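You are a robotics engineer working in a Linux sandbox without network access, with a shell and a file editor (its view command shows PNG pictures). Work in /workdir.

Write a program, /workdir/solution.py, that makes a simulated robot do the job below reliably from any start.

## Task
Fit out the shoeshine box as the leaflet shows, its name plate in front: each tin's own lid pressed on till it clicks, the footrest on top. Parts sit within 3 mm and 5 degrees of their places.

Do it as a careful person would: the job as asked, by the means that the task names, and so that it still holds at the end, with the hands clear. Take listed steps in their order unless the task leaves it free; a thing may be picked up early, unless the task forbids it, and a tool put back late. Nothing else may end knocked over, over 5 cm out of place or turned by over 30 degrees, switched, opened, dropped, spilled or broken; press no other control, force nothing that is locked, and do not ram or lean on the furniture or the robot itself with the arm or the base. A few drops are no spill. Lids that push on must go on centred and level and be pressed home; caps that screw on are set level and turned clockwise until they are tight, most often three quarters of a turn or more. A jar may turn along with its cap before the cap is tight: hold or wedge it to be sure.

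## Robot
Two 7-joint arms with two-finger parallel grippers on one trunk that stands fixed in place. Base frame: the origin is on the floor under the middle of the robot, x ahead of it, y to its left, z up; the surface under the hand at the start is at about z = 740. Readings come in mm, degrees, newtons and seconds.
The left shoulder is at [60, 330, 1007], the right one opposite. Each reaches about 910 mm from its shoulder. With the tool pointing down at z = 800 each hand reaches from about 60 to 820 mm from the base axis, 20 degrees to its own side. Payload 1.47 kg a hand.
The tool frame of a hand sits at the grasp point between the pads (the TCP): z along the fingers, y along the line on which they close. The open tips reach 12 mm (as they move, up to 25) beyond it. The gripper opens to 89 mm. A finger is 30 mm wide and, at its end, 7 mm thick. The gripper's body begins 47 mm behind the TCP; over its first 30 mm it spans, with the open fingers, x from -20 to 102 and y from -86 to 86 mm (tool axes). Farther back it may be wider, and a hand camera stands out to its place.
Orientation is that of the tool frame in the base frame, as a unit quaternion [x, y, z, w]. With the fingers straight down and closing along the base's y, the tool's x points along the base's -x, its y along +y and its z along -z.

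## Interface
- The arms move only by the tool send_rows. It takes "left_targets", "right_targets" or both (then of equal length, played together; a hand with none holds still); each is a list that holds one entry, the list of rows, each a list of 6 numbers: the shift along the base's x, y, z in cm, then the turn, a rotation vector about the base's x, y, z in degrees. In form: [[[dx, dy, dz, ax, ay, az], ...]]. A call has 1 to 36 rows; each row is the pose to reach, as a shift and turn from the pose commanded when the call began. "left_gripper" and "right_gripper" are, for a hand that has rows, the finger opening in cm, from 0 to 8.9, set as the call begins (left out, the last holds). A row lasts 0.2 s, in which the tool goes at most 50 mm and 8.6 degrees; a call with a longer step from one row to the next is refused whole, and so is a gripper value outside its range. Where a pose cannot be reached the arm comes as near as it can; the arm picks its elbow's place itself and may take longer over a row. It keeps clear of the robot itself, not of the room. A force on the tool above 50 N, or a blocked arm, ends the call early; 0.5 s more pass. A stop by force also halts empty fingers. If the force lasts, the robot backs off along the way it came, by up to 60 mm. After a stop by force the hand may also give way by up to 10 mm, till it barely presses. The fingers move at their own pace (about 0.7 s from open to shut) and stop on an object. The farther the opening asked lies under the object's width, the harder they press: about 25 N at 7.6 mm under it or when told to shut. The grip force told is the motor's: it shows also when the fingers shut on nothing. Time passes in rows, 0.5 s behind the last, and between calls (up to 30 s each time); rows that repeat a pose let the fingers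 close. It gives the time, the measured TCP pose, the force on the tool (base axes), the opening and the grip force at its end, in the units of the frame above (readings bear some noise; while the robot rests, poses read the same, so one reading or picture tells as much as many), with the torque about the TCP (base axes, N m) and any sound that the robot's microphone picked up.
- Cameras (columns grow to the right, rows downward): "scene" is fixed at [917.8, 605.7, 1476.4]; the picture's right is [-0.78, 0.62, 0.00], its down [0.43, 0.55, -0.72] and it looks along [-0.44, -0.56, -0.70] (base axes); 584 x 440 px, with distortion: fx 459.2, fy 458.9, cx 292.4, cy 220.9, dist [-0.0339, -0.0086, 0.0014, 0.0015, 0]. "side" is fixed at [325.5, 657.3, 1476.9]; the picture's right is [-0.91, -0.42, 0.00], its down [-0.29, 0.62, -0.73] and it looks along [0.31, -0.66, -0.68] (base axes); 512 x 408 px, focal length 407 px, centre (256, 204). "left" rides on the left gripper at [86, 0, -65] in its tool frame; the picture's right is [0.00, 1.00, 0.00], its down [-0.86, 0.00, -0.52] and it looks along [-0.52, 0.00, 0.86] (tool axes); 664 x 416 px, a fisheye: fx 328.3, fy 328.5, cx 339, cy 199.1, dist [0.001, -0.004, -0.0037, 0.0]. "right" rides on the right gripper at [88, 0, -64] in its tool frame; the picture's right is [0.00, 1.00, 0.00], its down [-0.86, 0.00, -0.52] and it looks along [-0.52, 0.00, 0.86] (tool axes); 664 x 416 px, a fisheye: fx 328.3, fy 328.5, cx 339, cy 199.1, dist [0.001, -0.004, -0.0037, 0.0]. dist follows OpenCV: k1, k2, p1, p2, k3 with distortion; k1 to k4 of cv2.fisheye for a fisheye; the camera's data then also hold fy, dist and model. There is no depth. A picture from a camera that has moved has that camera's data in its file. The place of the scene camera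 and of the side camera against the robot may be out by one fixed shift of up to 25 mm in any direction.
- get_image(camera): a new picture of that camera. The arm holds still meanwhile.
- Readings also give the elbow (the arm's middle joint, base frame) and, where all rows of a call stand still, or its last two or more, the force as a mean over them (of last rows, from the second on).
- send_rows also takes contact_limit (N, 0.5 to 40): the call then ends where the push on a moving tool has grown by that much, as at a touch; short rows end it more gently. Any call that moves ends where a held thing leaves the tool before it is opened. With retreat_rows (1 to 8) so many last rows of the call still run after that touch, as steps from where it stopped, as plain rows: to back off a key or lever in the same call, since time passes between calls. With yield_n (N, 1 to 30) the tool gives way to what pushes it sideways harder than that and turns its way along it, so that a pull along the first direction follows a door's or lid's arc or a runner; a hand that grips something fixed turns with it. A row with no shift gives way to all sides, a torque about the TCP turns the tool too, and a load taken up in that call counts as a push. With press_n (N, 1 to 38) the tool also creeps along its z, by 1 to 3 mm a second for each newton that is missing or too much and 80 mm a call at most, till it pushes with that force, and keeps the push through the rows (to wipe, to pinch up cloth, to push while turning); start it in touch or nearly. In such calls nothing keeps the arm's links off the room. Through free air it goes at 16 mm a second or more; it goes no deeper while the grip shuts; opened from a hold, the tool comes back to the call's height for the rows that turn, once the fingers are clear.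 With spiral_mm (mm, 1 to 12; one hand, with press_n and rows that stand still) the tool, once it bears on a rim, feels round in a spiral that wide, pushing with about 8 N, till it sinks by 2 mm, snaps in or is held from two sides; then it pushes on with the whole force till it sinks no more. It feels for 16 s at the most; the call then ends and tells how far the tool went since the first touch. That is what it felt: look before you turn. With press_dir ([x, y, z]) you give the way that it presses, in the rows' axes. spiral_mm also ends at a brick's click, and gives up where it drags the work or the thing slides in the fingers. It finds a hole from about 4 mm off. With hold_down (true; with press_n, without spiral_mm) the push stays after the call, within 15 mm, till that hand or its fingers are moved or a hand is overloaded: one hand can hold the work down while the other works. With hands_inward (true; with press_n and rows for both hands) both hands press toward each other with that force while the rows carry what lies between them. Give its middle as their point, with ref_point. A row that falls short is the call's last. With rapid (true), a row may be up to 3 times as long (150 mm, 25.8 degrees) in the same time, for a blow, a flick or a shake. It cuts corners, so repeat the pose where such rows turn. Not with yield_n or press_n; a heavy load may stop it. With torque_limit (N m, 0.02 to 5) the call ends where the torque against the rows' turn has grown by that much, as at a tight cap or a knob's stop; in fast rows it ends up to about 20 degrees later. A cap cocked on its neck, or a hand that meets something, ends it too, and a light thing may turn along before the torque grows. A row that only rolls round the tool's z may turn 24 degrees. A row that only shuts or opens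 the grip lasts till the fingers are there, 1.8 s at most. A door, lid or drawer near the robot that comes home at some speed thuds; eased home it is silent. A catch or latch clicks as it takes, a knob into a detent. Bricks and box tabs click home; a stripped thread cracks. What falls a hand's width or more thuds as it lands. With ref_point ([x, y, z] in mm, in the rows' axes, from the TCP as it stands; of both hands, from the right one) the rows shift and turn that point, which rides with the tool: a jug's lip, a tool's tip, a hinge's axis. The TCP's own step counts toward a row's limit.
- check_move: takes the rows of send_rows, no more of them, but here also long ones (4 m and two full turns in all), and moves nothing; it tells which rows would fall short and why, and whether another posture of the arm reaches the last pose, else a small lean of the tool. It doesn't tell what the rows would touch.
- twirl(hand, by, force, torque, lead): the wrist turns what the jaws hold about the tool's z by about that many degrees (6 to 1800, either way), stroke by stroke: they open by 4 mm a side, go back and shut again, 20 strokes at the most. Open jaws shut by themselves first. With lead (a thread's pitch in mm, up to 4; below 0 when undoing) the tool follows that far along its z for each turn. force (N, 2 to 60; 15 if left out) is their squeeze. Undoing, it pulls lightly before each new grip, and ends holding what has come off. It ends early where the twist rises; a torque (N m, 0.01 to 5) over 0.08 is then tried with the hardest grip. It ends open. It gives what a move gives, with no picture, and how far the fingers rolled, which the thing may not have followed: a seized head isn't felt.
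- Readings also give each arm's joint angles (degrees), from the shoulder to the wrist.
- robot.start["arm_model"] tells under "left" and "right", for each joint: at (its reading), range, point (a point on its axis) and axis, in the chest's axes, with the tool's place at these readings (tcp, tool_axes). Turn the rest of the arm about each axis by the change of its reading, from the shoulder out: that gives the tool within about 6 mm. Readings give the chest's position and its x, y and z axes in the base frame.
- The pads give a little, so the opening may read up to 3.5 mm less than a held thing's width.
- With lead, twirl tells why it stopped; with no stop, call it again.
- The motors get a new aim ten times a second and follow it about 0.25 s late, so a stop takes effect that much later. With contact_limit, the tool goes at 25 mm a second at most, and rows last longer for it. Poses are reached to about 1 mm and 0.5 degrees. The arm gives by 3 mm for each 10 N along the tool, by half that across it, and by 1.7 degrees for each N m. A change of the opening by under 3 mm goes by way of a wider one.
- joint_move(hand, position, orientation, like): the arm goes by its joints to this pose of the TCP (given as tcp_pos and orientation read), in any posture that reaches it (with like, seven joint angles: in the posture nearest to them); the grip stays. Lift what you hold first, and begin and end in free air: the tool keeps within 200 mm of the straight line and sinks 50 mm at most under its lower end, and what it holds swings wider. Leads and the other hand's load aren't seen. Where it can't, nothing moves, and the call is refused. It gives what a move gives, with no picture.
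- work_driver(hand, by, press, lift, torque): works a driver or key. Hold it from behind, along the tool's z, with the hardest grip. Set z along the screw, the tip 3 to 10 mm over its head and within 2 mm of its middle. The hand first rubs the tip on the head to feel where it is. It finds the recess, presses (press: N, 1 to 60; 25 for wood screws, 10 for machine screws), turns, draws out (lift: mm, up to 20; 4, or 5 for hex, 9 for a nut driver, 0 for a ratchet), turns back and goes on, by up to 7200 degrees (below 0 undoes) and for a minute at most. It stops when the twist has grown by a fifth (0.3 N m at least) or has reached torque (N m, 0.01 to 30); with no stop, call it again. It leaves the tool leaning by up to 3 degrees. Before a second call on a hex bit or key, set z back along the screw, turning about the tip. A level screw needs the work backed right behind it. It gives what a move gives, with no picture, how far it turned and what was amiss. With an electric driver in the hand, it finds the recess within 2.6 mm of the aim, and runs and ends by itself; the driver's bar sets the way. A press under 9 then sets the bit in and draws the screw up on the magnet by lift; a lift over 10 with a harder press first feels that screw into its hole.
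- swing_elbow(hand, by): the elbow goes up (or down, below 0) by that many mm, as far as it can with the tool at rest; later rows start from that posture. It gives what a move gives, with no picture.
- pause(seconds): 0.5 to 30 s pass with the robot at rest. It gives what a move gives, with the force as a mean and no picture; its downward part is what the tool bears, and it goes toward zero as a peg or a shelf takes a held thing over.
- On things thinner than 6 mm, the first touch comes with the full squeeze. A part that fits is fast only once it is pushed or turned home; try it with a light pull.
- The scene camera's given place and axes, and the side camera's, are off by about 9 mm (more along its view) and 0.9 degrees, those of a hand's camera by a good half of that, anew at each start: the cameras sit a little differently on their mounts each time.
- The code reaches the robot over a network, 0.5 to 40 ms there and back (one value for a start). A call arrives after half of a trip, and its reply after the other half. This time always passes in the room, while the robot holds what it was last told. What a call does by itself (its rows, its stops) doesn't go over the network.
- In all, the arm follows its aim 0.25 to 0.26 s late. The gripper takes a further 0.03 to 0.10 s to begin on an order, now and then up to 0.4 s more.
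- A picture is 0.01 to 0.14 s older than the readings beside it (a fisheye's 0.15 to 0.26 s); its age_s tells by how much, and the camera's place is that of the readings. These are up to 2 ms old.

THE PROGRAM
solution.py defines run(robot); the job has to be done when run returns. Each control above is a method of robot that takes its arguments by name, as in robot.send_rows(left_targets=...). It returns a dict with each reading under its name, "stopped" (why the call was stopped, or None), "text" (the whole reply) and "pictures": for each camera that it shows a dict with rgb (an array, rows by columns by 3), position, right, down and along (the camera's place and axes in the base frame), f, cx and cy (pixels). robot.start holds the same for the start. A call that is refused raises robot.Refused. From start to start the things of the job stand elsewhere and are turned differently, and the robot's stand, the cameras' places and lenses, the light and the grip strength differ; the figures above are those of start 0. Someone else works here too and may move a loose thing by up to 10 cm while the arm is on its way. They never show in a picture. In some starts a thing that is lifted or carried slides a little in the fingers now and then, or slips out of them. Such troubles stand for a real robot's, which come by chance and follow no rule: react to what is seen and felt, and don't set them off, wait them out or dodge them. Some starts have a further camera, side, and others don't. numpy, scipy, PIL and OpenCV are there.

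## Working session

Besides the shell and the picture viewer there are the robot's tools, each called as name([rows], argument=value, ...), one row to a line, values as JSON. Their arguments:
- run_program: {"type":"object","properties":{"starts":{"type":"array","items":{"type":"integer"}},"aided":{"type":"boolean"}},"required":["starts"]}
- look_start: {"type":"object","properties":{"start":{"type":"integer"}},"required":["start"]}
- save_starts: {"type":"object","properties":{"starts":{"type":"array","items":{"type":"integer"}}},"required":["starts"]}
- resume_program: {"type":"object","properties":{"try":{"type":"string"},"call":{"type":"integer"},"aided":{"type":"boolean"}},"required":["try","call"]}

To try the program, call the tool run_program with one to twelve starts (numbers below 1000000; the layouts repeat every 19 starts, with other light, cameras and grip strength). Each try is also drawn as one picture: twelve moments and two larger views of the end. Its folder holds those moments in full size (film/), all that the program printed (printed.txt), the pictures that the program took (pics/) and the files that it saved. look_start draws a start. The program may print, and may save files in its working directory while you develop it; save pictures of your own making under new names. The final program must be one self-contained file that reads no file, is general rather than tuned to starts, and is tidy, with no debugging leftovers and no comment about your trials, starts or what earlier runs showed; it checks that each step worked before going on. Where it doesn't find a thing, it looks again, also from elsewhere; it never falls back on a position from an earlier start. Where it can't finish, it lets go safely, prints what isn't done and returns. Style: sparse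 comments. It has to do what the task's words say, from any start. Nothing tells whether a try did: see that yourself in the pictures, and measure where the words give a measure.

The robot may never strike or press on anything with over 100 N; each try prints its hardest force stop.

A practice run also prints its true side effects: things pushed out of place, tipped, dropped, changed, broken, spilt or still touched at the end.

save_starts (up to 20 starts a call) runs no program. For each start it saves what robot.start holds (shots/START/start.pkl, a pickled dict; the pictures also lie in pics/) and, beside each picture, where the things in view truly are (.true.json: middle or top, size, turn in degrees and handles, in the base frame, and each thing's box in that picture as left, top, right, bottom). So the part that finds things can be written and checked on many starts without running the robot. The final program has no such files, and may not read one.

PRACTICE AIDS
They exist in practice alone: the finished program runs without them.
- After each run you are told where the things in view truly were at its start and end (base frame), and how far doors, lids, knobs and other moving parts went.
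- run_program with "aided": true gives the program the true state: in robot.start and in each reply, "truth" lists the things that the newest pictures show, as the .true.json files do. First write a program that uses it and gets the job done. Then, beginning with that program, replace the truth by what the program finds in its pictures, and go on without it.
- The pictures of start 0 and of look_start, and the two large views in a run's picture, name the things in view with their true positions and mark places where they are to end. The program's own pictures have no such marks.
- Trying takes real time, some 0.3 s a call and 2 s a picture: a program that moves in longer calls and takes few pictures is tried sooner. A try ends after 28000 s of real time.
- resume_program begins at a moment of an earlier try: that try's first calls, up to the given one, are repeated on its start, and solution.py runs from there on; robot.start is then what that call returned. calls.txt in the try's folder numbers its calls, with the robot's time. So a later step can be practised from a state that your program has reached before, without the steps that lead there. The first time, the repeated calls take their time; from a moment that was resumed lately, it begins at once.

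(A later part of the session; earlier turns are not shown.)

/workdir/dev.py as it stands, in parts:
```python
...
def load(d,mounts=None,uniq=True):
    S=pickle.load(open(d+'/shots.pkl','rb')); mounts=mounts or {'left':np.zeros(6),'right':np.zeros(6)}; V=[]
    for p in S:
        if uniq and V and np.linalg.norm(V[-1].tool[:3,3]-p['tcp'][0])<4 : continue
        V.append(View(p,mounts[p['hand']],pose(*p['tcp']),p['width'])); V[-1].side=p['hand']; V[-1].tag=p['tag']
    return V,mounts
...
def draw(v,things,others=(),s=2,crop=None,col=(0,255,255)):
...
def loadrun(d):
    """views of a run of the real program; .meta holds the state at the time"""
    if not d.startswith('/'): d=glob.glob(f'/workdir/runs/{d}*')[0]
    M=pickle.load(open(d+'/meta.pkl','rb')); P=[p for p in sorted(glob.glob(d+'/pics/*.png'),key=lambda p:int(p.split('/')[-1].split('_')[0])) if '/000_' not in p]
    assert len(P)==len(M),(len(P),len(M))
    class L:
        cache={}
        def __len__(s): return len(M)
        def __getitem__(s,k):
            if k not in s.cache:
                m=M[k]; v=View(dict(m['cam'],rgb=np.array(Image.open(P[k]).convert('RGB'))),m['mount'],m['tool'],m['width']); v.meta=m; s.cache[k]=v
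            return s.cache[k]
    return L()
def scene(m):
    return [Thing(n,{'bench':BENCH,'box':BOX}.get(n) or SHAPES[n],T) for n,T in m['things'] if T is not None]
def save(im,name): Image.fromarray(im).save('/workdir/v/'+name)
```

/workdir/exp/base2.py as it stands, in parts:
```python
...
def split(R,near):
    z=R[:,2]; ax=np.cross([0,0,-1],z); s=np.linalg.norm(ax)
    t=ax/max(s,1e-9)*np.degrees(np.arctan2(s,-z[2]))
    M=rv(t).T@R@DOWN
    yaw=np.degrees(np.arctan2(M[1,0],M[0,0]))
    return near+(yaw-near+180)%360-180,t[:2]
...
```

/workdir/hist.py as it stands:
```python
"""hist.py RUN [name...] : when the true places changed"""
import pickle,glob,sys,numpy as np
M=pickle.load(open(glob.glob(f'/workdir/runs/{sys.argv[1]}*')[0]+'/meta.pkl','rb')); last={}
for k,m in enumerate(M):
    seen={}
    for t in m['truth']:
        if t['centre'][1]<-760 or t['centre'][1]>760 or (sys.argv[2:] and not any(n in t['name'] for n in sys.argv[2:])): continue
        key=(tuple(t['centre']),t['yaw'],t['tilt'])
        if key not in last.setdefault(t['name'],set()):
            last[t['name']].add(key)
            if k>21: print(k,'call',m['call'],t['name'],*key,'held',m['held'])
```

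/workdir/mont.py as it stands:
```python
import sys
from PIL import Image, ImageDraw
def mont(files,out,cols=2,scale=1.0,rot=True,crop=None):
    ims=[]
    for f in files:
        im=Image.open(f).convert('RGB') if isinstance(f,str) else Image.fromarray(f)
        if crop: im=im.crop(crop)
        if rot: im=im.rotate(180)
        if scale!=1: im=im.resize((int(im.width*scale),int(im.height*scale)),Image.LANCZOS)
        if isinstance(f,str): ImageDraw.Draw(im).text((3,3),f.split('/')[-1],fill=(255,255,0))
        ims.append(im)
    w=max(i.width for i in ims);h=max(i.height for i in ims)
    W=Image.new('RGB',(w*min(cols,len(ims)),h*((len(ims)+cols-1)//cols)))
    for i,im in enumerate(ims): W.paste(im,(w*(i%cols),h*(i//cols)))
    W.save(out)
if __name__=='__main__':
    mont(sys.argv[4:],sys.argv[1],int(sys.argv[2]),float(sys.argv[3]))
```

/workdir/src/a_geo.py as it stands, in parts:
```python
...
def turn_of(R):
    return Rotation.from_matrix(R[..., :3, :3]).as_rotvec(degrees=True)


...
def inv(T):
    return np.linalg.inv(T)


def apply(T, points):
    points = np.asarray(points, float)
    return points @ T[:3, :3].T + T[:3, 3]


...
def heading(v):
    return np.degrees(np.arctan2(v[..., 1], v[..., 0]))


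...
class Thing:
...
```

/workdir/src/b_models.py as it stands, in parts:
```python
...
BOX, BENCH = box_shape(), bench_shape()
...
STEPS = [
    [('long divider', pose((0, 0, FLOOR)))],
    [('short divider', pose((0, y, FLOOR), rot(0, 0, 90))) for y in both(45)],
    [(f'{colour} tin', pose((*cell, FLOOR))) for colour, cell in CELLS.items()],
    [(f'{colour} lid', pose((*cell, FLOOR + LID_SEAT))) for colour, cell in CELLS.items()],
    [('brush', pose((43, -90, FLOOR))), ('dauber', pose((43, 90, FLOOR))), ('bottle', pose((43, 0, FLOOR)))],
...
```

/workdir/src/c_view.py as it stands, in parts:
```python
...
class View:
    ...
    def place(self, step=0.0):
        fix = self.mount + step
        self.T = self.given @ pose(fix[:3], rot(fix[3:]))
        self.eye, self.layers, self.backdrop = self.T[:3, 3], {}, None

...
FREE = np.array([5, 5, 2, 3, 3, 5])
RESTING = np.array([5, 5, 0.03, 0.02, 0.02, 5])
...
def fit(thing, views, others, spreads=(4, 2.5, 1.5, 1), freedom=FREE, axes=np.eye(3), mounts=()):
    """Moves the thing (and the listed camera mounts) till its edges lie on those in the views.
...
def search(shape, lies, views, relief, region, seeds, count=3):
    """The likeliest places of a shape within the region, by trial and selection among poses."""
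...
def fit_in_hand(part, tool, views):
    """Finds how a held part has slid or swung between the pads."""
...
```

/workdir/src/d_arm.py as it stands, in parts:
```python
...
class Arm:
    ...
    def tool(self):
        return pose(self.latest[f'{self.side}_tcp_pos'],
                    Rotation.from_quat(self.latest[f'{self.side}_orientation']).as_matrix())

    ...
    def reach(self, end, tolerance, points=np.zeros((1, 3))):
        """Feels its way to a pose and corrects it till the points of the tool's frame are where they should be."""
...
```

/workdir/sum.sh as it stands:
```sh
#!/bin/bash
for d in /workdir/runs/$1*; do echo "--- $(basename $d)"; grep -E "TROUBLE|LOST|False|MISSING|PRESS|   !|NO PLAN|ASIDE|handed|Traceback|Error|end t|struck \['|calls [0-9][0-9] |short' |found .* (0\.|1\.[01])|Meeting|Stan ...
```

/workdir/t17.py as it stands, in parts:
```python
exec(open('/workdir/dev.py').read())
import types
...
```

```bash
cd /workdir; ./sum.sh 017 230; echo; tail -12 runs/017_start59/log.txt | cut -c1-250;  tail -12 runs/017_start67/log.txt | cut -c1-250
```

```text
--- 017_start58
  found long divider 1.60 [ 751. -167.  769.] err [-0.4  0.2 -0. ] tilt 0.0/0 yaw 0.1
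  found short divider 1.53 [730. 169. 769.] err [-0.6  0.7 -0. ] tilt 0.0/0 yaw -0.0
  found short divider 1.46 [ 731. -502.  769.] err [-0.3 -0.3 -0. ] tilt 0.0/0 yaw -0.0
  found black tin 1.90 [500. 218. 759.] err [-0.6  0.2  0.1] tilt 0.0/0
  found tan tin 1.92 [500. 136. 759.] err [-0.6  0.1  0.1] tilt 0.0/0
  found oxblood tin 1.94 [500.  54. 759.] err [-0.6  0.2  0.1] tilt 0.0/0
  found black lid 1.77 [ 500. -470.  754.] err [-0.6  0.1 -0. ] tilt 0.0/0
  found tan lid 1.79 [ 501. -388.  754.] err [-0.3 -0.3 -0. ] tilt 0.0/0
  found oxblood lid 1.80 [ 500. -552.  754.] err [-0.6 -0.1 -0. ] tilt 0.0/0
  found brush 1.13 [ 672. -522.  769.] err [-0.9 -0.7 -0.5] tilt 0.0/0 yaw -0.5
  found dauber 1.46 [615. 369. 756.] err [-1.   0.9 -0.6] tilt 97.3/97
  found bottle 1.61 [306. -33. 786.] err [-0.  -0.4  0. ] tilt 0.0/0
  found post 1.94 [673. 159. 755.] err [-0.8  0.  -0. ] tilt 90.0/90
  found post 1.78 [ 679. -341.  793.] err [-0.2 -0.1  0.2] tilt 69.4/70
  found footrest 2.08 [ 470. -167.  757.] err [-0.5 -0.  -0. ] tilt 0.0/0 yaw 0.0
 NO PLAN
== post ASIDE pic 78 call 359 t 1089
 plan right cost 0.4 w 40 gap 7.0 at [ 0.  22.5 73.7] tilt 6>15 az 60 wrist [102.  53. -99.] [343.  52. -23.] Stances
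 LOST brush last fit 0.06 pic 84 call 398
  MISSING brush
  found brush 1.18 [ 695. -424.  769.] err [-0.6 -0.1 -0.5] tilt 0.0/0 yaw -0.0
end t 1569 cpu 297 calls 665 pics 150
--- 017_start59
  found long divider 1.59 [ 751. -166.  769.] err [ 0.1  0.7 -0. ] tilt 0.0/0 yaw 0.0
  found short divider 1.42 [731. 169. 769.] err [ 0.3  0.8 -0. ] tilt 0.0/0 yaw -0.0
  found short divider 1.40 [ 731. -501.  769.] err [ 0.1  0.6 -0. ] tilt 0.0/0 yaw -0.0
  found black tin 1.77 [507. 205. 759.] err [-0.   1.3  0.1] tilt 0.0/0
  found tan tin 1.80 [501. 137. 759.] err [0.3 0.8 0.1] tilt 0.0/0
  found oxblood tin 1.88 [483.  52. 759.] err [-0.   1.   0.1] tilt 0.0/0
  found black lid 1.77 [ 501. -469.  754.] err [ 0.1  0.7 -0. ] tilt 0.0/0
  found tan lid 1.81 [ 501. -387.  754.] err [ 0.1  0.8 -0. ] tilt 0.0/0
  found oxblood lid 1.87 [ 509. -633.  750.] err [-0.   0.3 -0.8] tilt 12.1/13
  found brush 1.26 [ 561. -479.  769.] err [-0.4  0.8 -0.5] tilt 0.0/0 yaw 0.2
  found dauber 1.37 [585. 100. 784.] err [-0.1  0.9  0.7] tilt 0.0/0
  found bottle 1.45 [491. 322. 786.] err [-0.2  1.1  0. ] tilt 0.0/0
  found post 2.02 [ 367. -113.  746.] err [ 0.1  0.6 -0. ] tilt 90.0/90
  found post 1.77 [ 563. -367.  755.] err [ 0.1  0.5 -0. ] tilt 90.0/90
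  found footrest 1.76 [ 472. -166.  757.] err [ 0.8  0.9 -0.1] tilt 180.0/0 yaw -0.0
 plan right cost 9.1 w 40 gap 7.0 at [ 0.  19.4 50. ] tilt 0>0 az 90 wrist [202.  38.  45.] [ 19.  66. -48.] Stances
  inserted True [-1.3 -1.3  0.4] calls 17 from call 562
 NO PLAN
end t 1354 cpu 234 calls 595 pics 116
--- 017_start61
  found long divider 1.63 [751. -67. 769.] err [-0.   0.4 -0. ] tilt 0.0/0 yaw -0.0
  found short divider 1.52 [731. 269. 769.] err [ 0.3  0.9 -0. ] tilt 0.0/0 yaw -0.0
  found short divider 1.38 [ 731. -403.  769.] err [ 0.2 -0.7 -0. ] tilt 0.0/0 yaw 0.1
  found black tin 1.93 [501. 319. 759.] err [-0.   0.5  0.1] tilt 0.0/0
  found tan tin 1.94 [501. 237. 759.] err [0.  0.7 0.1] tilt 0.0/0
  found oxblood tin 1.91 [501. 154. 759.] err [-0.1  0.3  0.2] tilt 0.0/0
  found black lid 1.76 [ 489. -389.  754.] err [ 0.  -0.1 -0. ] tilt 0.0/0
  found tan lid 1.81 [ 501. -288.  754.] err [ 0.4 -0.2 -0. ] tilt 0.0/0
  found oxblood lid 1.75 [ 501. -488.  754.] err [ 0. -0. -0.] tilt 0.0/0
  found brush 1.14 [ 645. -413.  769.] err [-0.1 -0.6 -0.5] tilt 0.0/0 yaw 0.9
  found dauber 1.45 [669. 346. 784.] err [0.3 0.5 0.7] tilt 0.0/0
  found bottle 1.47 [838. 172. 795.] err [ 0.4  0.4 -0. ] tilt 0.0/0
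  found post 1.89 [ 401. -391.  751.] err [0.3 0.3 0.2] tilt 94.1/94
  found post 1.83 [311. 180. 746.] err [ 0.6  1.  -0. ] tilt 90.0/90
  found footrest 2.06 [471. -67. 757.] err [-0.1  0.2 -0. ] tilt 0.0/0 yaw -0.0
 seat long divider False support 0.52 0.72 off [0.7 0.2] err [ 0.3 -0.1 -0.3] tilt 0.2/0 yaw -0.1
  pushed False [-0.4  0.1  0.2] calls 2
  pushed False [0.3 0.3 0.1] calls 2
  PRESS long divider True
 seat short divider False support 0.56 0.80 off [0.2 0.2] err [-0.2  0.9  0. ] tilt 0.2/0 yaw 0.2
  pushed False [ 1.3 -0.6  0.3] calls 2
  pushed False [1.7 0.4 0.1] calls 2
  PRESS short divider True
 plan right cost 7.8 w 40 gap 7.0 at [ 0.  22.5 76.3] tilt 11>15 az 90 wrist [341.  48.  14.] [357.  48. -46.] Stances
end t 1488 cpu 253 calls 624 pics 126
--- 017_start62
  found long divider 1.69 [751. -16. 769.] err [-0.4  0.7 -0. ] tilt 0.0/0 yaw -0.0
  found short divider 1.54 [731. 319. 769.] err [-0.1  1.1 -0. ] tilt 0.0/0 yaw -0.1
  found short divider 1.51 [ 731. -352.  769.] err [-0.3  0.5 -0. ] tilt 0.0/0 yaw 0.0
  found black tin 1.80 [500. 369. 759.] err [-0.9  0.8  0.1] tilt 0.0/0
  found tan tin 1.84 [485. 294. 759.] err [-0.5  0.7  0.1] tilt 0.0/0
  found oxblood tin 1.89 [501. 205. 759.] err [-0.4  0.8  0.1] tilt 0.0/0
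  found black lid 1.81 [ 500. -319.  754.] err [-1.   0.5 -0. ] tilt 0.0/0
  found tan lid 1.80 [ 500. -238.  754.] err [-0.6  0.4 -0. ] tilt 0.0/0
  found oxblood lid 1.84 [ 493. -438.  754.] err [-0.6  0.4 -0. ] tilt 0.0/0
  found brush 1.27 [ 597. -303.  769.] err [-1.   0.1 -0.5] tilt 0.0/0 yaw 0.5
  found dauber 1.41 [668. 315. 784.] err [-0.2  0.9  0.7] tilt 0.0/0
  found bottle 1.75 [588. 347. 795.] err [ 0.1  0.6 -0. ] tilt 0.0/0
  found post 1.90 [ 688. -238.  755.] err [-0.5  0.5 -0. ] tilt 90.0/90
  found post 1.81 [487. 428. 755.] err [ 0.1  0.9 -0. ] tilt 90.0/90
  found footrest 2.04 [471. -16. 757.] err [-0.4  0.5  0. ] tilt 0.0/0 yaw -0.0
  inserted True [0.  0.1 2. ] calls 19 from call 490
  inserted True [ 0.3 -0.4  0.5] calls 11 from call 535
end t 1495 cpu 345 calls 600 pics 134
--- 017_start67
  found long divider 1.56 [751. -17. 769.] err [-0.1 -0.  -0. ] tilt 0.0/0 yaw 0.1
  found short divider 1.47 [731. 318. 769.] err [-0.3 -0.1 -0. ] tilt 0.0/0 yaw 0.0
  found short divider 1.24 [ 732. -352.  769.] err [ 0.8 -0.2 -0. ] tilt 0.0/0 yaw 0.2
  found black tin 1.77 [504. 403. 759.] err [-0.3 -0.4  0.1] tilt 0.0/0
  found tan tin 1.87 [501. 285. 759.] err [-0.3 -0.5  0.1] tilt 0.0/0
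  found oxblood tin 1.85 [501. 203. 759.] err [-0.3 -0.7  0.1] tilt 0.0/0
  found black lid 1.80 [ 501. -320.  754.] err [-0.1 -0.3 -0. ] tilt 0.0/0
  found tan lid 1.79 [ 501. -239.  754.] err [-0. -1.  0.] tilt 0.0/0
  found oxblood lid 1.80 [ 501. -402.  754.] err [-0.  -0.4 -0. ] tilt 0.0/0
  found brush 1.32 [ 419. -450.  766.] err [ 0.8 -1.3 -0.3] tilt 10.1/10
  found dauber 1.65 [406. 274. 775.] err [-0.3 -1.1  0.7] tilt 0.0/0
  found bottle 1.63 [377. 166. 786.] err [ 0.3 -0.8  0. ] tilt 0.0/0
  found footrest 2.01 [471. -18. 757.] err [-0.2 -0.7 -0. ] tilt 0.0/0 yaw -0.0
  inserted True [ 1.1 -0.3  0.1] calls 11 from call 131
 NO PLAN
== footrest ASIDE pic 110 call 491 t 1300
 NO PLAN
== post ASIDE pic 112 call 496 t 1310
 NO PLAN
end t 1323 cpu 261 calls 503 pics 114
--- 017_start68
  found long divider 1.56 [801. -66. 769.] err [-0.1  0.8 -0. ] tilt 0.0/0 yaw -0.0
  found short divider 1.45 [ 781. -402.  769.] err [-0.1  0.2 -0. ] tilt 0.0/0 yaw 0.1
  found short divider 1.45 [781. 269. 769.] err [0.3 1.2 0. ] tilt 0.0/0 yaw -0.0
  found tan tin 1.92 [570. 248. 759.] err [0.2 0.6 0.2] tilt 0.0/0
  found oxblood tin 1.87 [551. 155. 759.] err [-0.3  0.5  0.2] tilt 0.0/0
  found black lid 1.81 [ 551. -370.  754.] err [-0.5  0.4 -0. ] tilt 0.0/0
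  found tan lid 1.81 [ 551. -288.  754.] err [-0.1  0.3 -0. ] tilt 0.0/0
  found oxblood lid 1.88 [ 541. -465.  754.] err [-0.2  0.3 -0. ] tilt 0.0/0
  found brush 1.30 [ 636. -386.  769.] err [-0.4 -0.1 -0.5] tilt 0.0/0 yaw -0.3
  found dauber 1.37 [707. 219. 784.] err [-0.1  0.5  0.7] tilt 0.0/0
  found post 2.02 [403.  76. 746.] err [ 0.4  0.4 -0. ] tilt 90.0/90
  found post 1.76 [ 463. -472.  752.] err [ 0.3 -0.1 -0.1] tilt 93.8/94
  found footrest 2.06 [521. -67. 757.] err [-0.3  0.4 -0. ] tilt 0.0/0 yaw -0.0
 seat short divider False support 0.57 0.91 off [0.5 0.1] err [ 0.  -0.3 -0.1] tilt 0.1/0 yaw -0.0
  pushed False [0.2 0.1 0.2] calls 2
  pushed False [ 0.6 -0.7 -0. ] calls 2
  PRESS short divider True
 seat short divider False support 0.40 0.81 off [0.4 0.3] err [ 1.  -0.5  0. ] tilt 0.3/0 yaw 0.3
  PRESS short divider False
 seat oxblood tin False support 0.72 0.71 off [3. 0.] err [-0.   1.1  0.1] tilt 0.0/0
 seat closed oxblood tin False support 0.74 0.80 off [1.7 0. ] err [ 0.   0.3 -0.2] tilt 0.0/0
 seat closed oxblood tin False support 0.76 0.81 off [2. 0.] err [-0.4  0.2 -0.2] tilt 0.0/0
 seat brush False support 0.66 0.70 off [1.9 0.1] err [ 0.4 -0.1 -0.8] tilt 0.0/0 yaw -0.1
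 plan left cost 8.2 w 34 gap 7.0 at [14.4  0.  30. ] tilt 6>45 az 75 wrist [340.  40.  18.] [219.  60. -58.] Meeting
 LOST bottle last fit 0.10 pic 110 call 531
  found bottle 1.70 [358. 374. 757.] err [ 0.6  0.1 -0.1] tilt 90.0/90
 plan left cost 8.3 w 34 gap 7.0 at [14.4  0.  30. ] tilt 9>45 az 75 wrist [393.  43.  36.] [219.  60. -58.] Meeting
  handed over
 seat bottle False support 0.70 0.73 off [2.9 0. ] err [ 0.  -0.3 -0.3] tilt 0.1/0
 reviewed; struck ['bottle']
end t 1590 cpu 305 calls 700 pics 150

 plan right cost 3.3 w 40 gap 7.0 at [ 0.  23.  81.3] tilt 45>45 az 90 wrist [232.  76. -27.] [ 156.   51. -124.] goal
  gripped 40.0 hover support 0.62 call 553
  hold prior err [ 0.1  0.1 -0. ] tilt 0.2/0 yaw 0.3 pic 111
  box 1 views 0.72 moved [-0.3 -1. ] err [-0.1  0.  -0.1] tilt 0.0/0 yaw 0.1
  inserted True [-1.3 -1.3  0.4] calls 17 from call 562
== post pic 112 call 581 t 1328
  box 2 views 0.74 moved [-0.9 -0.3] err [-0.7  0.7 -0.1] tilt 0.0/0 yaw 0.4
 seat post True support 0.60 0.62 off [0.4 0.2] err [ 0.1  1.2 -0.1] tilt 0.0/0 yaw 0.1
== footrest pic 114 call 588 t 1343
 confirm True belief 1.54 support 0.72 err [ 0.8  1.5 -0. ] tilt 180.0/0 yaw 0.1
 NO PLAN
end t 1354 cpu 234 calls 595 pics 116
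  box 2 views 0.68 moved [0.5 0.4] err [ 0.3 -0.4  0.1] tilt 0.0/0 yaw 0.3
 seat post True support 0.58 0.58 off [0.3 0.4] err [-0.  -0.9  0.1] tilt 0.0/0 yaw -0.0
== post pic 108 call 486 t 1290
 confirm True belief 2.02 support 0.74 err [ 0.5 -0.7 -0.1] tilt 90.0/90
 NO PLAN
== footrest ASIDE pic 110 call 491 t 1300
 confirm True belief 2.02 support 0.81 err [ 0.1 -0.5 -0. ] tilt 0.0/0 yaw 0.1
 NO PLAN
== post ASIDE pic 112 call 496 t 1310
 confirm True belief 1.94 support 0.70 err [ 0.5 -0.7 -0.1] tilt 90.0/90
 NO PLAN
end t 1323 cpu 261 calls 503 pics 114
```

```bash
cd /workdir && sed -i 's/found .\* (0\\.|1\\.\[01\])/found [a-z ]* (0\\.|1\\.[01])/; s/|short'"'"' |/|/' sum.sh && cat sum.sh && grep -n -A200 "^== short divider" runs/017_start68/log.txt | cut -c1-200 | sed -n 1,125p | grep -v -E "confirm True|gripped"
```

```text
#!/bin/bash
for d in /workdir/runs/$1*; do echo "--- $(basename $d)"; grep -E "TROUBLE|LOST|False|MISSING|PRESS|   !|NO PLAN|ASIDE|handed|Traceback|Error|end t|struck \['|calls [0-9][0-9] |found [a-z ]* (0\.|1\.[01])|Meeting|Stances|would fall|check_move .*short" $d/log.txt | cut -c1-${2:-200} | head -${3:-40}; done
28:== short divider pic 28 call 86 t 598
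30- plan right cost 1.0 w 6 gap 7.0 at [ 0.  30.  48.7] tilt 5>0 az 0 wrist [25. 61. 86.] [107.  51.  21.] goal
32-  hold prior err [-0.6 -0.3 -0.6] tilt 0.0/0 yaw 0.1 pic 31
33-  box 1 views 0.67 moved [1.  0.4] err [ 0.8  0.7 -0. ] tilt 0.0/0 yaw -0.0
34-  inserted True [ 0.2  0.5 -0. ] calls 3 from call 107
35:== short divider pic 32 call 112 t 635
36-  box 2 views 0.66 moved [ 0.1 -0.1] err [-0.1  0.2 -0. ] tilt 0.0/0 yaw 0.0
37- seat short divider False support 0.57 0.91 off [0.5 0.1] err [ 0.  -0.3 -0.1] tilt 0.1/0 yaw -0.0
38-  pushed False [0.2 0.1 0.2] calls 2
39-  pushed False [ 0.6 -0.7 -0. ] calls 2
40-  PRESS short divider True
41:== short divider pic 34 call 125 t 664
43- plan left cost 1.5 w 6 gap 7.0 at [ 0.  30.  48.7] tilt 5>0 az 0 wrist [25. 61. 87.] [ 48.  61. -31.] goal
45-  hold prior err [ 1.1 -0.2  0.1] tilt 0.3/0 yaw 0.5 pic 37
46-  box 1 views 0.68 moved [-0.4  0. ] err [-0.4  0.2 -0. ] tilt 0.0/0 yaw -0.0
47-  inserted True [-0.2 -0.2 -0. ] calls 3 from call 149
48:== short divider pic 38 call 154 t 718
49-  box 2 views 0.69 moved [ 0.3 -0.5] err [ 0.2 -0.3 -0. ] tilt 0.0/0 yaw 0.1
50- seat short divider False support 0.40 0.81 off [0.4 0.3] err [ 1.  -0.5  0. ] tilt 0.3/0 yaw 0.3
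51-  PRESS short divider False
53- plan right cost 0.6 w 6 gap 7.0 at [ 0.  30.  48.7] tilt 1>0 az 0 wrist [69. 57. 27.] [70. 57. 28.] goal
55-  hold prior err [2.4 0.3 3.1] tilt 0.2/0 yaw -0.3 pic 41
56-  box 1 views 0.72 moved [-1.3  0.2] err [-0.1 -0.  -0. ] tilt 0.0/0 yaw 0.2
57-  inserted True [1.2 0.5 3. ] calls 3 from call 178
58:== short divider pic 42 call 183 t 766
59-  box 2 views 0.68 moved [-1.3 -0. ] err [-0.  -0.3 -0. ] tilt 0.0/0 yaw 0.3
60- seat short divider True support 0.71 0.82 off [0.6 0.3] err [-0.2  0.3 -0. ] tilt 0.0/0 yaw 0.0
61-== black tin pic 44 call 188 t 774
63- plan left cost 0.9 w 48 gap 7.0 at [ 0.   0.  28.9] tilt 13>0 az -45 wrist [209.  43.   7.] [84. 53. 16.] goal
65-  hold prior err [-0.5 -0.3 -0.4] tilt 0.2/1 | fit 0.84 err [-0.5 -0.3  1.3] tilt 0.9/1  pic 47
66-  box 1 views 0.74 moved [-1.   0.6] err [-1.1  0.3 -0.1] tilt 0.0/0 yaw 0.3
67-  set_down True [-0.5 -0.2 -0.1] calls 1
68-== black tin pic 48 call 216 t 810
69-  box 2 views 0.61 moved [ 0.4 -0.6] err [ 0.4 -0.9 -0. ] tilt 0.0/0 yaw 0.4
70- seat black tin True support 0.66 0.74 off [0.4 0. ] err [ 0.3 -0.3  0.1] tilt 0.0/0
71-== tan tin pic 50 call 221 t 819
73- plan left cost 1.2 w 48 gap 7.0 at [ 0.   0.  28.9] tilt 0>0 az -45 wrist [207.  38.   2.] [35. 62.  9.] goal
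75-  hold prior err [ 0.2 -0.4  0.2] tilt 0.1/0 | fit 0.82 err [-0.2 -0.1  1.8] tilt 0.2/0  pic 53
76-  box 1 views 0.72 moved [-1.4  1.4] err [-1.   0.6 -0.1] tilt 0.0/0 yaw 0.3
77-  set_down True [0.1 0.4 0.2] calls 1
78-== tan tin pic 54 call 243 t 852
79-  box 2 views 0.59 moved [-0.6  0. ] err [-0.2 -0.8 -0. ] tilt 0.0/0 yaw 0.3
80- seat tan tin True support 0.67 0.73 off [0.5 0. ] err [ 0.4 -0.4  0.2] tilt 0.0/0
81-== oxblood tin pic 56 call 248 t 860
83- plan right cost 1.5 w 48 gap 7.0 at [ 0.   0.  28.9] tilt 0>0 az 45 wrist [35. 61. -7.] [136.  46. -28.] goal
85-  hold prior err [-0.2 -0.1  0.4] tilt 0.2/0 | fit 0.82 err [2.  2.2 2.5] tilt 0.6/0 taken pic 59
86-  box 1 views 0.71 moved [1.  2.7] err [ 0.8  1.8 -0. ] tilt 0.0/0 yaw -0.1
87-  set_down True [-0.2  0.2  1.9] calls 3
88-== oxblood tin pic 60 call 276 t 901
89-  box 2 views 0.65 moved [0.2 0.8] err [ 0.  -0.1 -0. ] tilt 0.0/0 yaw 0.3
90- seat oxblood tin False support 0.72 0.71 off [3. 0.] err [-0.   1.1  0.1] tilt 0.0/0
92- plan right cost 2.0 w 48 gap 2.5 at [ 0.   0.  28.9] tilt 0>0 az 30 wrist [139.  45. -27.] [136.  46. -13.] goal
94-  hold prior err [ 0.1  0.5 -0.2] tilt 0.3/0 | fit 0.91 err [0.8 0.9 0.9] tilt 0.5/0  pic 63
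95-  box 1 views 0.76 moved [0.2 0.2] err [ 0.2  0.2 -0. ] tilt 0.0/0 yaw 0.2
96-  set_down True [ 0.7 -0.2 -0.3] calls 1
97-== oxblood tin pic 64 call 295 t 931
98-  box 2 views 0.67 moved [-0.2  0.3] err [-0.2  0.2 -0.1] tilt 0.0/0 yaw 0.3
99- seat oxblood tin True support 0.72 0.73 off [0.6 0. ] err [-0.7  1.6  0.1] tilt 0.0/0
100-== black lid pic 66 call 300 t 940
102- plan right cost 1.0 w 51.4 gap 7.0 at [ 0.   0.  24.4] tilt 0>0 az 45 wrist [232.  38.  -6.] [ 61.  57. -13.] goal
104-  hold prior err [ 0.3  0.3 -0.7] tilt 0.2/0 | fit 0.71 err [0.7 0.7 0.9] tilt 0.4/0  pic 69
105-  box 1 views 0.78 moved [0.2 0.4] err [ 0.   0.6 -0.1] tilt 0.0/0 yaw 0.3
106-  pushed True [ 1.2  0.2 -0.6] calls 2
107-  set_down True [ 0.3 -0.4 -0.6] calls 1
108-== closed black tin pic 70 call 326 t 979
109-  box 2 views 0.63 moved [ 0.  -0.3] err [-0.1 -0.  -0.1] tilt 0.0/0 yaw 0.6
110- seat closed black tin True support 0.72 0.78 off [0.4 0. ] err [-0.6 -0.3 -0.1] tilt 0.0/0
111-== tan lid pic 72 call 331 t 987
113- plan right cost 0.6 w 51.4 gap 7.0 at [ 0.   0.  24.4] tilt 0>0 az 46 wrist [232.  38.   7.] [104.  51. -21.] goal
115-  hold prior err [-0.2 -0.1 -0.6] tilt 0.3/0 | fit 0.73 err [-0.2 -0.1 -0.1] tilt 1.2/0  pic 75
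116-  box 1 views 0.78 moved [0.3 0.2] err [ 0.1  0.1 -0.1] tilt 0.0/0 yaw 0.2
117-  pushed True [ 0.2  0.5 -0.4] calls 2
118-  set_down True [-0.3  0.4 -0.4] calls 1
119-== closed tan tin pic 76 call 355 t 1021
120-  box 2 views 0.67 moved [ 0.2 -0. ] err [ 0.1 -0.1 -0.1] tilt 0.0/0 yaw 0.2
121- seat closed tan tin True support 0.71 0.77 off [1. 0.] err [ 0.2  0.2 -0.1] tilt 0.0/0
122-== oxblood lid pic 78 call 360 t 1029
124- plan right cost 0.5 w 51.4 gap 7.0 at [ 0.   0.  24.4] tilt 0>0 az 45 wrist [225.  38.  -5.] [135.  47. -28.] goal
126-  hold prior err [-0.1 -0.1 -0.6] tilt 0.2/0 | fit 0.77 err [1.1 1.2 1.7] tilt 1.4/0 taken pic 81
127-  box 1 views 0.77 moved [-0.   0.7] err [ 0.   0.6 -0.1] tilt 0.0/0 yaw 0.2
128-  pushed True [0.1 0.  2.2] calls 2
129-  set_down True [0.  0.1 2.2] calls 1
130-== closed oxblood tin pic 82 call 386 t 1063
131-  box 2 views 0.68 moved [-0.1  0.5] err [ 0.   0.4 -0.1] tilt 0.0/0 yaw 0.2
132- seat closed oxblood tin False support 0.74 0.80 off [1.7 0. ] err [ 0.   0.3 -0.2] tilt 0.0/0
134- plan right cost 2.0 w 51.4 gap 2.5 at [ 0.   0.  37.4] tilt 0>0 az 45 wrist [137.  46. -29.] [135.  46. -28.] goal
136-  hold prior err [ 0.3 -0.3  0. ] tilt 0.2/0 | fit 0.72 err [1.7 1.  2.2] tilt 2.3/0 taken pic 85
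137-  box 1 views 0.77 moved [0.2 0.1] err [ 0.2  0.5 -0.1] tilt 0.0/0 yaw 0.3
138-  set_down True [0.3 0.  2.6] calls 7
139-== closed oxblood tin pic 86 call 412 t 1103
140-  box 2 views 0.69 moved [-0.2  0.1] err [-0.2  0.5 -0.2] tilt 0.0/0 yaw 0.3
141- seat closed oxblood tin False support 0.76 0.81 off [2. 0.] err [-0.4  0.2 -0.2] tilt 0.0/0
143- plan right cost 2.0 w 51.4 gap 2.5 at [ 0.   0.  37.4] tilt 0>0 az 45 wrist [137.  46.  60.] [135.  46. -28.] goal
145-  hold prior err [-0.7 -0.3  0. ] tilt 0.2/0 | fit 0.71 err [0.3 0.7 0.7] tilt 0.2/0 taken pic 89
146-  box 1 views 0.78 moved [0.5 0. ] err [ 0.3  0.5 -0.2] tilt 0.0/0 yaw 0.2
147-  set_down True [ 0.7 -0.1  0.9] calls 1
148-== closed oxblood tin pic 90 call 436 t 1132
149-  box 2 views 0.69 moved [ 0.2 -0.1] err [-0.   0.4 -0.2] tilt 0.0/0 yaw 0.3
150- seat closed oxblood tin True support 0.75 0.80 off [0.4 0. ] err [-0.7 -0.2 -0.2] tilt 0.0/0
151-== brush pic 92 call 441 t 1139
```

```bash
cd /workdir
grep -l "left the tool" runs/011*/printed.txt runs/011*/calls.txt 2>/dev/null; grep -h -i -E "left the tool|drop" runs/011*/printed.txt | cut -c1-200 | head; grep -H "hold prior" runs/01[67]*/log.txt | python3 -c "
import sys,re
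for l in sys.stdin:
    m=re.search(r'prior err \[(.*?)\] tilt (\S+)/(\d+)',l)
    if m:
        e=[float(x) for x in m.group(1).split()]
        if max(map(abs,e))>1.6 or abs(float(m.group(2))-float(m.group(3)))>1.5: print(l.strip()[5:200])
"
```

```text
runs/011_start39/printed.txt
runs/011_start42/printed.txt
   ! left go [631.  98. 901.] 0.0 ['stopped in row 8 (left hand): the held thing left the tool; the commanded pose is now the measured one']
   ! right go [ 646. -412.  862.] 0.0 ['heard: thud', 'stopped in row 13 (right hand): the held thing left the tool; the commanded pose is now the measured one']
017_start59/log.txt:  hold prior err [-0.4 -0.6 -1.4] tilt 0.2/2 | fit 0.73 err [-0.2 -0.4  1.1] tilt 0.9/2  pic 73
017_start61/log.txt:  hold prior err [-1.7  0.1  0.4] tilt 0.5/0 yaw 0.2 pic 31
017_start62/log.txt:  hold prior err [-0.5  0.8  2.2] tilt 0.2/1 yaw -0.3 pic 115
017_start68/log.txt:  hold prior err [2.4 0.3 3.1] tilt 0.2/0 yaw -0.3 pic 41
```

```bash
cd /workdir && cat > t18.py <<'E'
exec(open('/workdir/dev.py').read())
# does adding close views improve the mounts? in-hand errors before/after
for run in sys.argv[1:]:
    V=loadrun(run); N=len(V)
    M=[V[k] if k<22 else None for k in range(N)]
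    metas=pickle.load(open(glob.glob(f'/workdir/runs/{run}*')[0]+'/meta.pkl','rb'))
    survey=[V[k] for k in range(22)]
    S=scene(metas[22]); box=S[1]
    hand=[k for k,m in enumerate(metas) if m['held'] and m['held'].split()[-1] in('tin','lid')]
    def report():
        out={'left':[],'right':[]}
        for k in hand:
            v=V[k]; v.place(); p=[t for t in scene(v.meta) if t.name==v.meta['held']][0]; T=p.T
            fit_in_hand(p,v.tool,[v]); out[v.meta['side']].append((p.T-T)[:3,3]@v.tool[:3,:3])
        print('  ',{s:np.round(np.mean(o,0),1) for s,o in out.items() if o},[np.round(V[[k for k in range(22) if metas[k]['side']==s][0]].mount,2) for s in out])
    print(run); report()
    close=[]
    for s in ('left','right'):
        close+=[k for k,m in enumerate(metas) if m['side']==s and 22<=k<50 and np.linalg.norm(V[k].eye-box.centre)<260][:4]
    print('  close',[(k,round(np.linalg.norm(V[k].eye-box.centre))) for k in close])
    views=survey+[V[k] for k in close]
    mounts=list({id(v.mount):v.mount for v in views}.values())
    others=[t for t in scene(metas[50])[2:]]+[t for t in S[2:]]
    print('  support',fit(box,views,others,(2,1.5,1,1),RESTING,mounts=mounts)); report()
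E
OMP_NUM_THREADS=1 python3 t18.py 017_start68 016_start57 2>&1 | tail -12
```

```text
017_start68
   {'left': array([-0.1,  0. , -1.6]), 'right': array([ 1.5, -0. , -1.5])} [array([ 5.38,  3.24, -2.22,  0.16, -0.42, -0.3 ]), array([ 5.88,  0.77, -8.51, -0.08, -0.07, -0.39])]
  close [(37, 179), (38, 234), (39, 211), (47, 124), (22, 253), (24, 248), (25, 229), (31, 184)]
  support 0.6803216741818459
   {'left': array([ 0.5, -0. , -1.6]), 'right': array([ 0.8, -0. , -1.4])} [array([ 4.8 ,  2.69, -1.93,  0.08, -0.33, -0.29]), array([ 5.94,  1.43, -8.55,  0.01, -0.07, -0.37])]
016_start57
   {'left': array([ 0.8,  0. , -1.2]), 'right': array([ 0. ,  0. , -1.4])} [array([ 1.15,  2.85,  5.62, -0.16,  0.13, -0.1 ]), array([-1.89, -1.46,  6.72, -0.35,  0.3 ,  0.23])]
  close [(37, 197), (38, 228), (39, 205), (43, 117), (22, 250), (24, 196), (25, 178), (26, 250)]
  support 0.7052248150333329
   {'left': array([ 0.3,  0. , -1.1]), 'right': array([ 0. ,  0. , -1.2])} [array([ 0.99,  3.1 ,  5.43, -0.13,  0.15, -0.12]), array([-1.86, -1.68,  6.88, -0.38,  0.3 ,  0.21])]
```

```bash
cd /workdir && cat > t19.py <<'E'
exec(open('/workdir/dev.py').read())
for run,k,idx in (('017_start68',38,4),('017_start68',32,3),('017_start61',26,2),('017_start61',32,3),('017_start61',38,4)):
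    V=loadrun(run); views=[V[k],V[k+1]]; S=scene(V[k+2].meta); box=S[1]; S0=scene(V[k].meta); p=S0[idx]
    others=[t for t in S0 if t is not p]
    b=Thing('box',BOX,box.T); sb=fit(b,views,[t for t in S0 if t.name!='box'],(3,2,1.5,1),FREE)
    seat=[s for st in STEPS for n,s in st][idx-2]; goal=box.T@seat
    print(run,k,'box free',round(sb,2),(b.T-box.T)[:3,3],turn_of(b.T@inv(box.T)))
    for name,fr in (('rest',RESTING),('z',np.array([5,5,2,.02,.02,5])),('free',FREE)):
        t=Thing(p.name,p.shape,goal); s=fit(t,views,others,(4,3,2,1.5,1),fr)
        print('   ',name,round(s,2),t.centre-apply(goal,p.shape.centre),turn_of(t.T@inv(goal)))
E
OMP_NUM_THREADS=1 python3 t19.py
```

```text
017_start68 38 box free 0.71 [0.01 0.05 0.28] [ 0.07  0.03 -0.05]
    rest 0.46 [-0.2  -0.75  0.  ] [ 0.    0.   -0.13]
    z 0.8 [ 0.98 -0.09  2.89] [ 0.    0.   -0.11]
    free 0.81 [1.07 0.02 2.95] [ 0.46  0.2  -0.06]
017_start68 32 box free 0.68 [-0.13  0.15 -0.37] [0.07 0.41 0.03]
    rest 0.57 [-0.07  0.5  -0.01] [ 0.   -0.   -0.04]
    z 0.91 [-1.19  0.88 -1.57] [0.   0.   0.05]
    free 0.91 [-1.03  0.74 -1.52] [-0.45  0.13  0.03]
017_start61 26 box free 0.64 [ 0.02 -0.07 -0.36] [0.17 0.13 0.05]
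    rest 0.52 [ 0.87  0.73 -0.  ] [0.   0.   0.08]
    z 0.72 [ 0.2   0.96 -2.13] [-0.    0.    0.19]
    free 0.72 [-0.8   0.76 -2.29] [-0.32  2.96  0.17]
017_start61 32 box free 0.62 [-0.08  0.07 -0.36] [0.1  0.2  0.04]
    rest 0.71 [-0.24 -0.22 -0.01] [0.   0.   0.03]
    z 0.81 [-0.32 -0.17 -0.95] [-0.    0.    0.13]
    free 0.81 [-0.26 -0.22 -0.93] [-0.3   0.16  0.11]
017_start61 38 box free 0.72 [0.04 0.13 0.24] [ 0.   -0.07  0.  ]
    rest 0.56 [ 0.56 -0.13  0.01] [-0.    0.   -0.38]
    z 0.79 [ 1.57 -0.18  1.52] [ 0.    0.   -0.08]
    free 0.79 [ 1.56 -0.06  1.63] [0.53 0.23 0.  ]
```

```bash
cd /workdir && grep -n -A200 "^== brush" runs/017_start68/log.txt | cut -c1-170 | sed -n 1,92p | grep -v -E "confirm True|gripped|still_there|seat (long|short)"
```

```text
151:== brush pic 92 call 441 t 1139
153- plan right cost 0.6 w 34 gap 7.0 at [ 0.   0.  48.4] tilt 0>0 az 90 wrist [145.  46.  60.] [ 52.  60. -75.] goal
155-  hold prior err [-0.2 -1.1  0.4] tilt 0.2/0 yaw 0.2 pic 95
156-  box 1 views 0.71 moved [0.1 0.3] err [ 0.1  0.7 -0.2] tilt 0.0/0 yaw 0.0
157-  set_down True [-0.2  0.   0.6] calls 1
158:== brush pic 96 call 465 t 1170
159-  box 2 views 0.66 moved [-0.1 -0.4] err [-0.1  0.1 -0.2] tilt 0.0/0 yaw 0.1
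160- seat brush False support 0.66 0.70 off [1.9 0.1] err [ 0.4 -0.1 -0.8] tilt 0.0/0 yaw -0.1
162- plan right cost 1.2 w 34 gap 3.0 at [ 0.   0.  48.4] tilt 0>0 az 90 wrist [ 52.  60. -75.] [ 53.  60. -75.] goal
164-  hold prior err [ 0.1 -0.1 -0.3] tilt 0.3/0 yaw 0.3 pic 99
165-  box 1 views 0.58 moved [0.4 0.2] err [ 0.3  0.3 -0.2] tilt 0.0/0 yaw -0.2
166-  set_down True [-0.6  0.  -0. ] calls 1
167:== brush pic 100 call 486 t 1197
168-  box 2 views 0.68 moved [-0.1 -0.1] err [-0.2 -0.  -0.2] tilt 0.0/0 yaw 0.1
169- seat brush True support 0.68 0.69 off [0.3 0.2] err [-0.3  0.1 -0.8] tilt 0.0/0 yaw -0.1
170-== dauber pic 102 call 491 t 1204
172- plan left cost 0.3 w 26 gap 7.0 at [-1.1  0.  75.9] tilt 15>15 az -60 wrist [117.  39.  43.] [55. 50. 44.] goal
174-  hold prior err [ 0.4 -1.1  0.3] tilt 0.2/0 pic 105
175-  box 1 views 0.69 moved [-0.8  0.6] err [-1.   0.5 -0.2] tilt 0.0/0 yaw -0.0
176-  set_down True [-0.2  0.3  0.3] calls 3
177-== dauber pic 106 call 517 t 1239
178-  box 2 views 0.61 moved [ 0.1 -1.1] err [-0.  -1.2 -0.2] tilt 0.1/0 yaw 0.2
179- seat dauber True support 0.53 0.64 off [1.4 0. ] err [-0.3 -0.9  0.6] tilt 0.1/0
180-== bottle pic 108 call 522 t 1246
182- plan left cost 8.2 w 34 gap 7.0 at [14.4  0.  30. ] tilt 6>45 az 75 wrist [340.  40.  18.] [219.  60. -58.] Meeting
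183- LOST bottle last fit 0.10 pic 110 call 531
184-  found bottle 1.70 [358. 374. 757.] err [ 0.6  0.1 -0.1] tilt 90.0/90
185-== bottle pic 114 call 538 t 1290
187- plan left cost 8.3 w 34 gap 7.0 at [14.4  0.  30. ] tilt 9>45 az 75 wrist [393.  43.  36.] [219.  60. -58.] Meeting
189-  hold prior err [ 0.4  0.  -0.2] tilt 44.9/45 | fit 0.50 err [ 0.3 -0.3  0.2] tilt 44.9/45  pic 118
191-  handed over
192-  hold prior err [0.1 0.6 0.4] tilt 0.2/0 pic 119
193-  box 1 views 0.71 moved [-0.2  1.8] err [-0.2  0.6 -0.2] tilt 0.0/0 yaw 0.3
194-  set_down True [ 0.1 -0.9  0.2] calls 1
195-== bottle pic 120 call 574 t 1379
196-  box 2 views 0.69 moved [-0.6  0.8] err [-0.6 -0.3 -0.2] tilt 0.1/0 yaw 0.1
197- seat bottle True support 0.60 0.68 off [0.3 0. ] err [-0.7  1.4 -0.2] tilt 0.1/0
198-== review pic 122 call 579
199-  box 4 views 0.68 moved [0.6 0.2] err [-0.  -0.1 -0.2] tilt 0.1/0 yaw 0.3
200- seat closed black tin True support 0.64 0.68 off [0.7 0. ] err [-1.1  0.1 -0.1] tilt 0.1/0
202- seat dauber True support 0.66 0.68 off [1.1 0. ] err [-0.3 -0.2  0.6] tilt 0.1/0
204- seat bottle True support 0.70 0.72 off [2.3 0. ] err [ 0.2 -0.1 -0.2] tilt 0.1/0
205- seat closed tan tin True support 0.65 0.67 off [1.2 0. ] err [-0.2  0.1 -0.2] tilt 0.1/0
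206- seat closed oxblood tin True support 0.68 0.69 off [0.2 0. ] err [-0.8 -0.4 -0.3] tilt 0.1/0
207- seat brush True support 0.72 0.76 off [1.1 0.5] err [-0.7 -0.  -0.8] tilt 0.1/0 yaw -0.2
209- reviewed; struck []
210-== post pic 126 call 589 t 1411
212- plan right cost 3.1 w 40 gap 7.0 at [ 0.  23.  81.3] tilt 49>45 az -90 wrist [417.  36. 133.] [112.  66.  52.] goal
214-  hold prior err [0.5 0.7 0.9] tilt 0.2/1 yaw -0.5 pic 129
215-  box 1 views 0.61 moved [ 0.4 -0.3] err [ 0.4 -0.4 -0.2] tilt 0.1/0 yaw 0.0
216-  inserted True [0.1 0.4 1.3] calls 3 from call 607
217-== post pic 130 call 612 t 1452
218-  box 2 views 0.68 moved [-0.1  0.5] err [-0.1  0.4 -0.2] tilt 0.1/0 yaw 0.3
219- seat post True support 0.62 0.63 off [0.9 0.1] err [ 0.3  0.5 -0.3] tilt 0.1/0 yaw 0.4
220-== post pic 132 call 617 t 1460
222- plan left cost 2.8 w 40 gap 7.0 at [ 0.  23.7 94. ] tilt 30>60 az -90 wrist [251.  57. -41.] [121.  67. 134.] goal
224-  hold prior err [ 0.1 -0.2  0.4] tilt 0.4/0 yaw 0.3 pic 135
225-  box 1 views 0.73 moved [ 0.4 -0.5] err [ 0.4 -0.1 -0.2] tilt 0.0/0 yaw 0.4
226-  inserted True [ 0.4 -0.7  0.5] calls 3 from call 640
227-== post pic 136 call 645 t 1498
228-  box 2 views 0.66 moved [-0.  -0.6] err [-0.1 -0.1 -0.2] tilt 0.1/0 yaw 0.2
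229- seat post True support 0.48 0.58 off [0.9 0.9] err [-0.1 -1.2 -0.1] tilt 0.1/0 yaw 1.1
230-== footrest pic 138 call 650 t 1505
232- plan right cost 0.9 w 42 gap 7.0 at [ 0.   0.  29.7] tilt 0>0 az 90 wrist [194.  39. -60.] [ 44.  72. -67.] goal
234-  hold prior err [ 0.   0.1 -0. ] tilt 0.0/0 yaw 0.0 pic 141
235-  box 1 views 0.72 moved [-0.6  1. ] err [-0.8  0.8 -0.2] tilt 0.1/0 yaw 0.2
236-  inserted True [-0.2  0.3  0.2] calls 3 from call 673
237-== footrest pic 142 call 678 t 1543
238-  box 2 views 0.72 moved [-0. -0.] err [-0.2 -0.1 -0.2] tilt 0.1/0 yaw 0.2
239- seat footrest True support 0.81 0.83 off [0.4 0.3] err [-0.3  0.4 -0.2] tilt 0.1/0 yaw -0.0
240-== review pic 144 call 683
241-  box 4 views 0.62 moved [-0.2  0.6] err [-0.4  0.5 -0.2] tilt 0.1/0 yaw 0.3
242- seat footrest True support 0.72 0.75 off [0.6 0.2] err [-0.6  0.8 -0.3] tilt 0.1/0 yaw 0.0
```

```bash
cd /workdir && python3 hist.py 017_start68 bottle box | tail -12; cat > t20.py <<'E'
exec(open('/workdir/dev.py').read())
V=loadrun('017_start68'); S=scene(V[122].meta); p=[t for t in S if t.name=='bottle'][0]; O=[t for t in S if t is not p]
ims=[draw(V[k],[p],S,4,(p.centre,250)) for k in (120,121)]
save(np.concatenate(ims,1),'a.png')
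for k in range(120,126):
    t=Thing('bottle',p.shape,p.T); s=fit(t,[V[k]],O,(4,3,2,1.5,1),RESTING)
    b=Thing('box',BOX,S[1].T); sb=fit(b,[V[k]],[x for x in S if x.name!='box'],(3,2,1.5,1),RESTING)
    print(k,V[k].meta['side'],V[k].eye-p.centre,round(s,2),t.centre,'box',round(sb,2),b.centre,round(float(heading(b.T[:3,0])),2))
E
OMP_NUM_THREADS=1 python3 t20.py
```

```text
24 call 64 shine box work board (761.0, -67.0, 750.0) -90.0 0 held None
41 call 173 shoeshine box (665.0, -67.0, 774.0) -90.0 0 held short divider
110 call 531 shoe white bottle (357.0, 374.0, 757.0) 74.0 90 held None
117 call 556 shoe white bottle (480.0, 1.0, 952.0) -122.0 45 held bottle
119 call 568 shoe white bottle (707.0, -68.0, 815.0) -72.0 0 held bottle
120 call 576 shoe white bottle (708.0, -69.0, 803.0) -72.0 0 held None
120 right [  9.99  70.99 183.9 ] 0.76 [707.23 -67.62 802.79] box 0.78 [664.35 -66.34 773.82] 0.15
121 right [ 49.69 -54.82 182.66] 0.78 [708.22 -69.52 802.79] box 0.73 [665.04 -67.37 773.82] 0.21
122 right [  14.93 -133.27  204.61] 0.79 [708.21 -69.47 802.79] box 0.73 [665.34 -67.32 773.81] 0.26
123 right [-25.55  24.11 205.89] 0.78 [707.32 -68.25 802.79] box 0.72 [664.83 -66.65 773.82] 0.11
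124 right [-44.4  154.25 207.28] 0.73 [707.34 -67.89 802.79] box 0.7 [664.45 -66.31 773.82] 0.22
125 right [ 23.58   6.63 205.71] 0.82 [708.23 -69.04 802.79] box 0.78 [665.13 -67.41 773.82] 0.21
```

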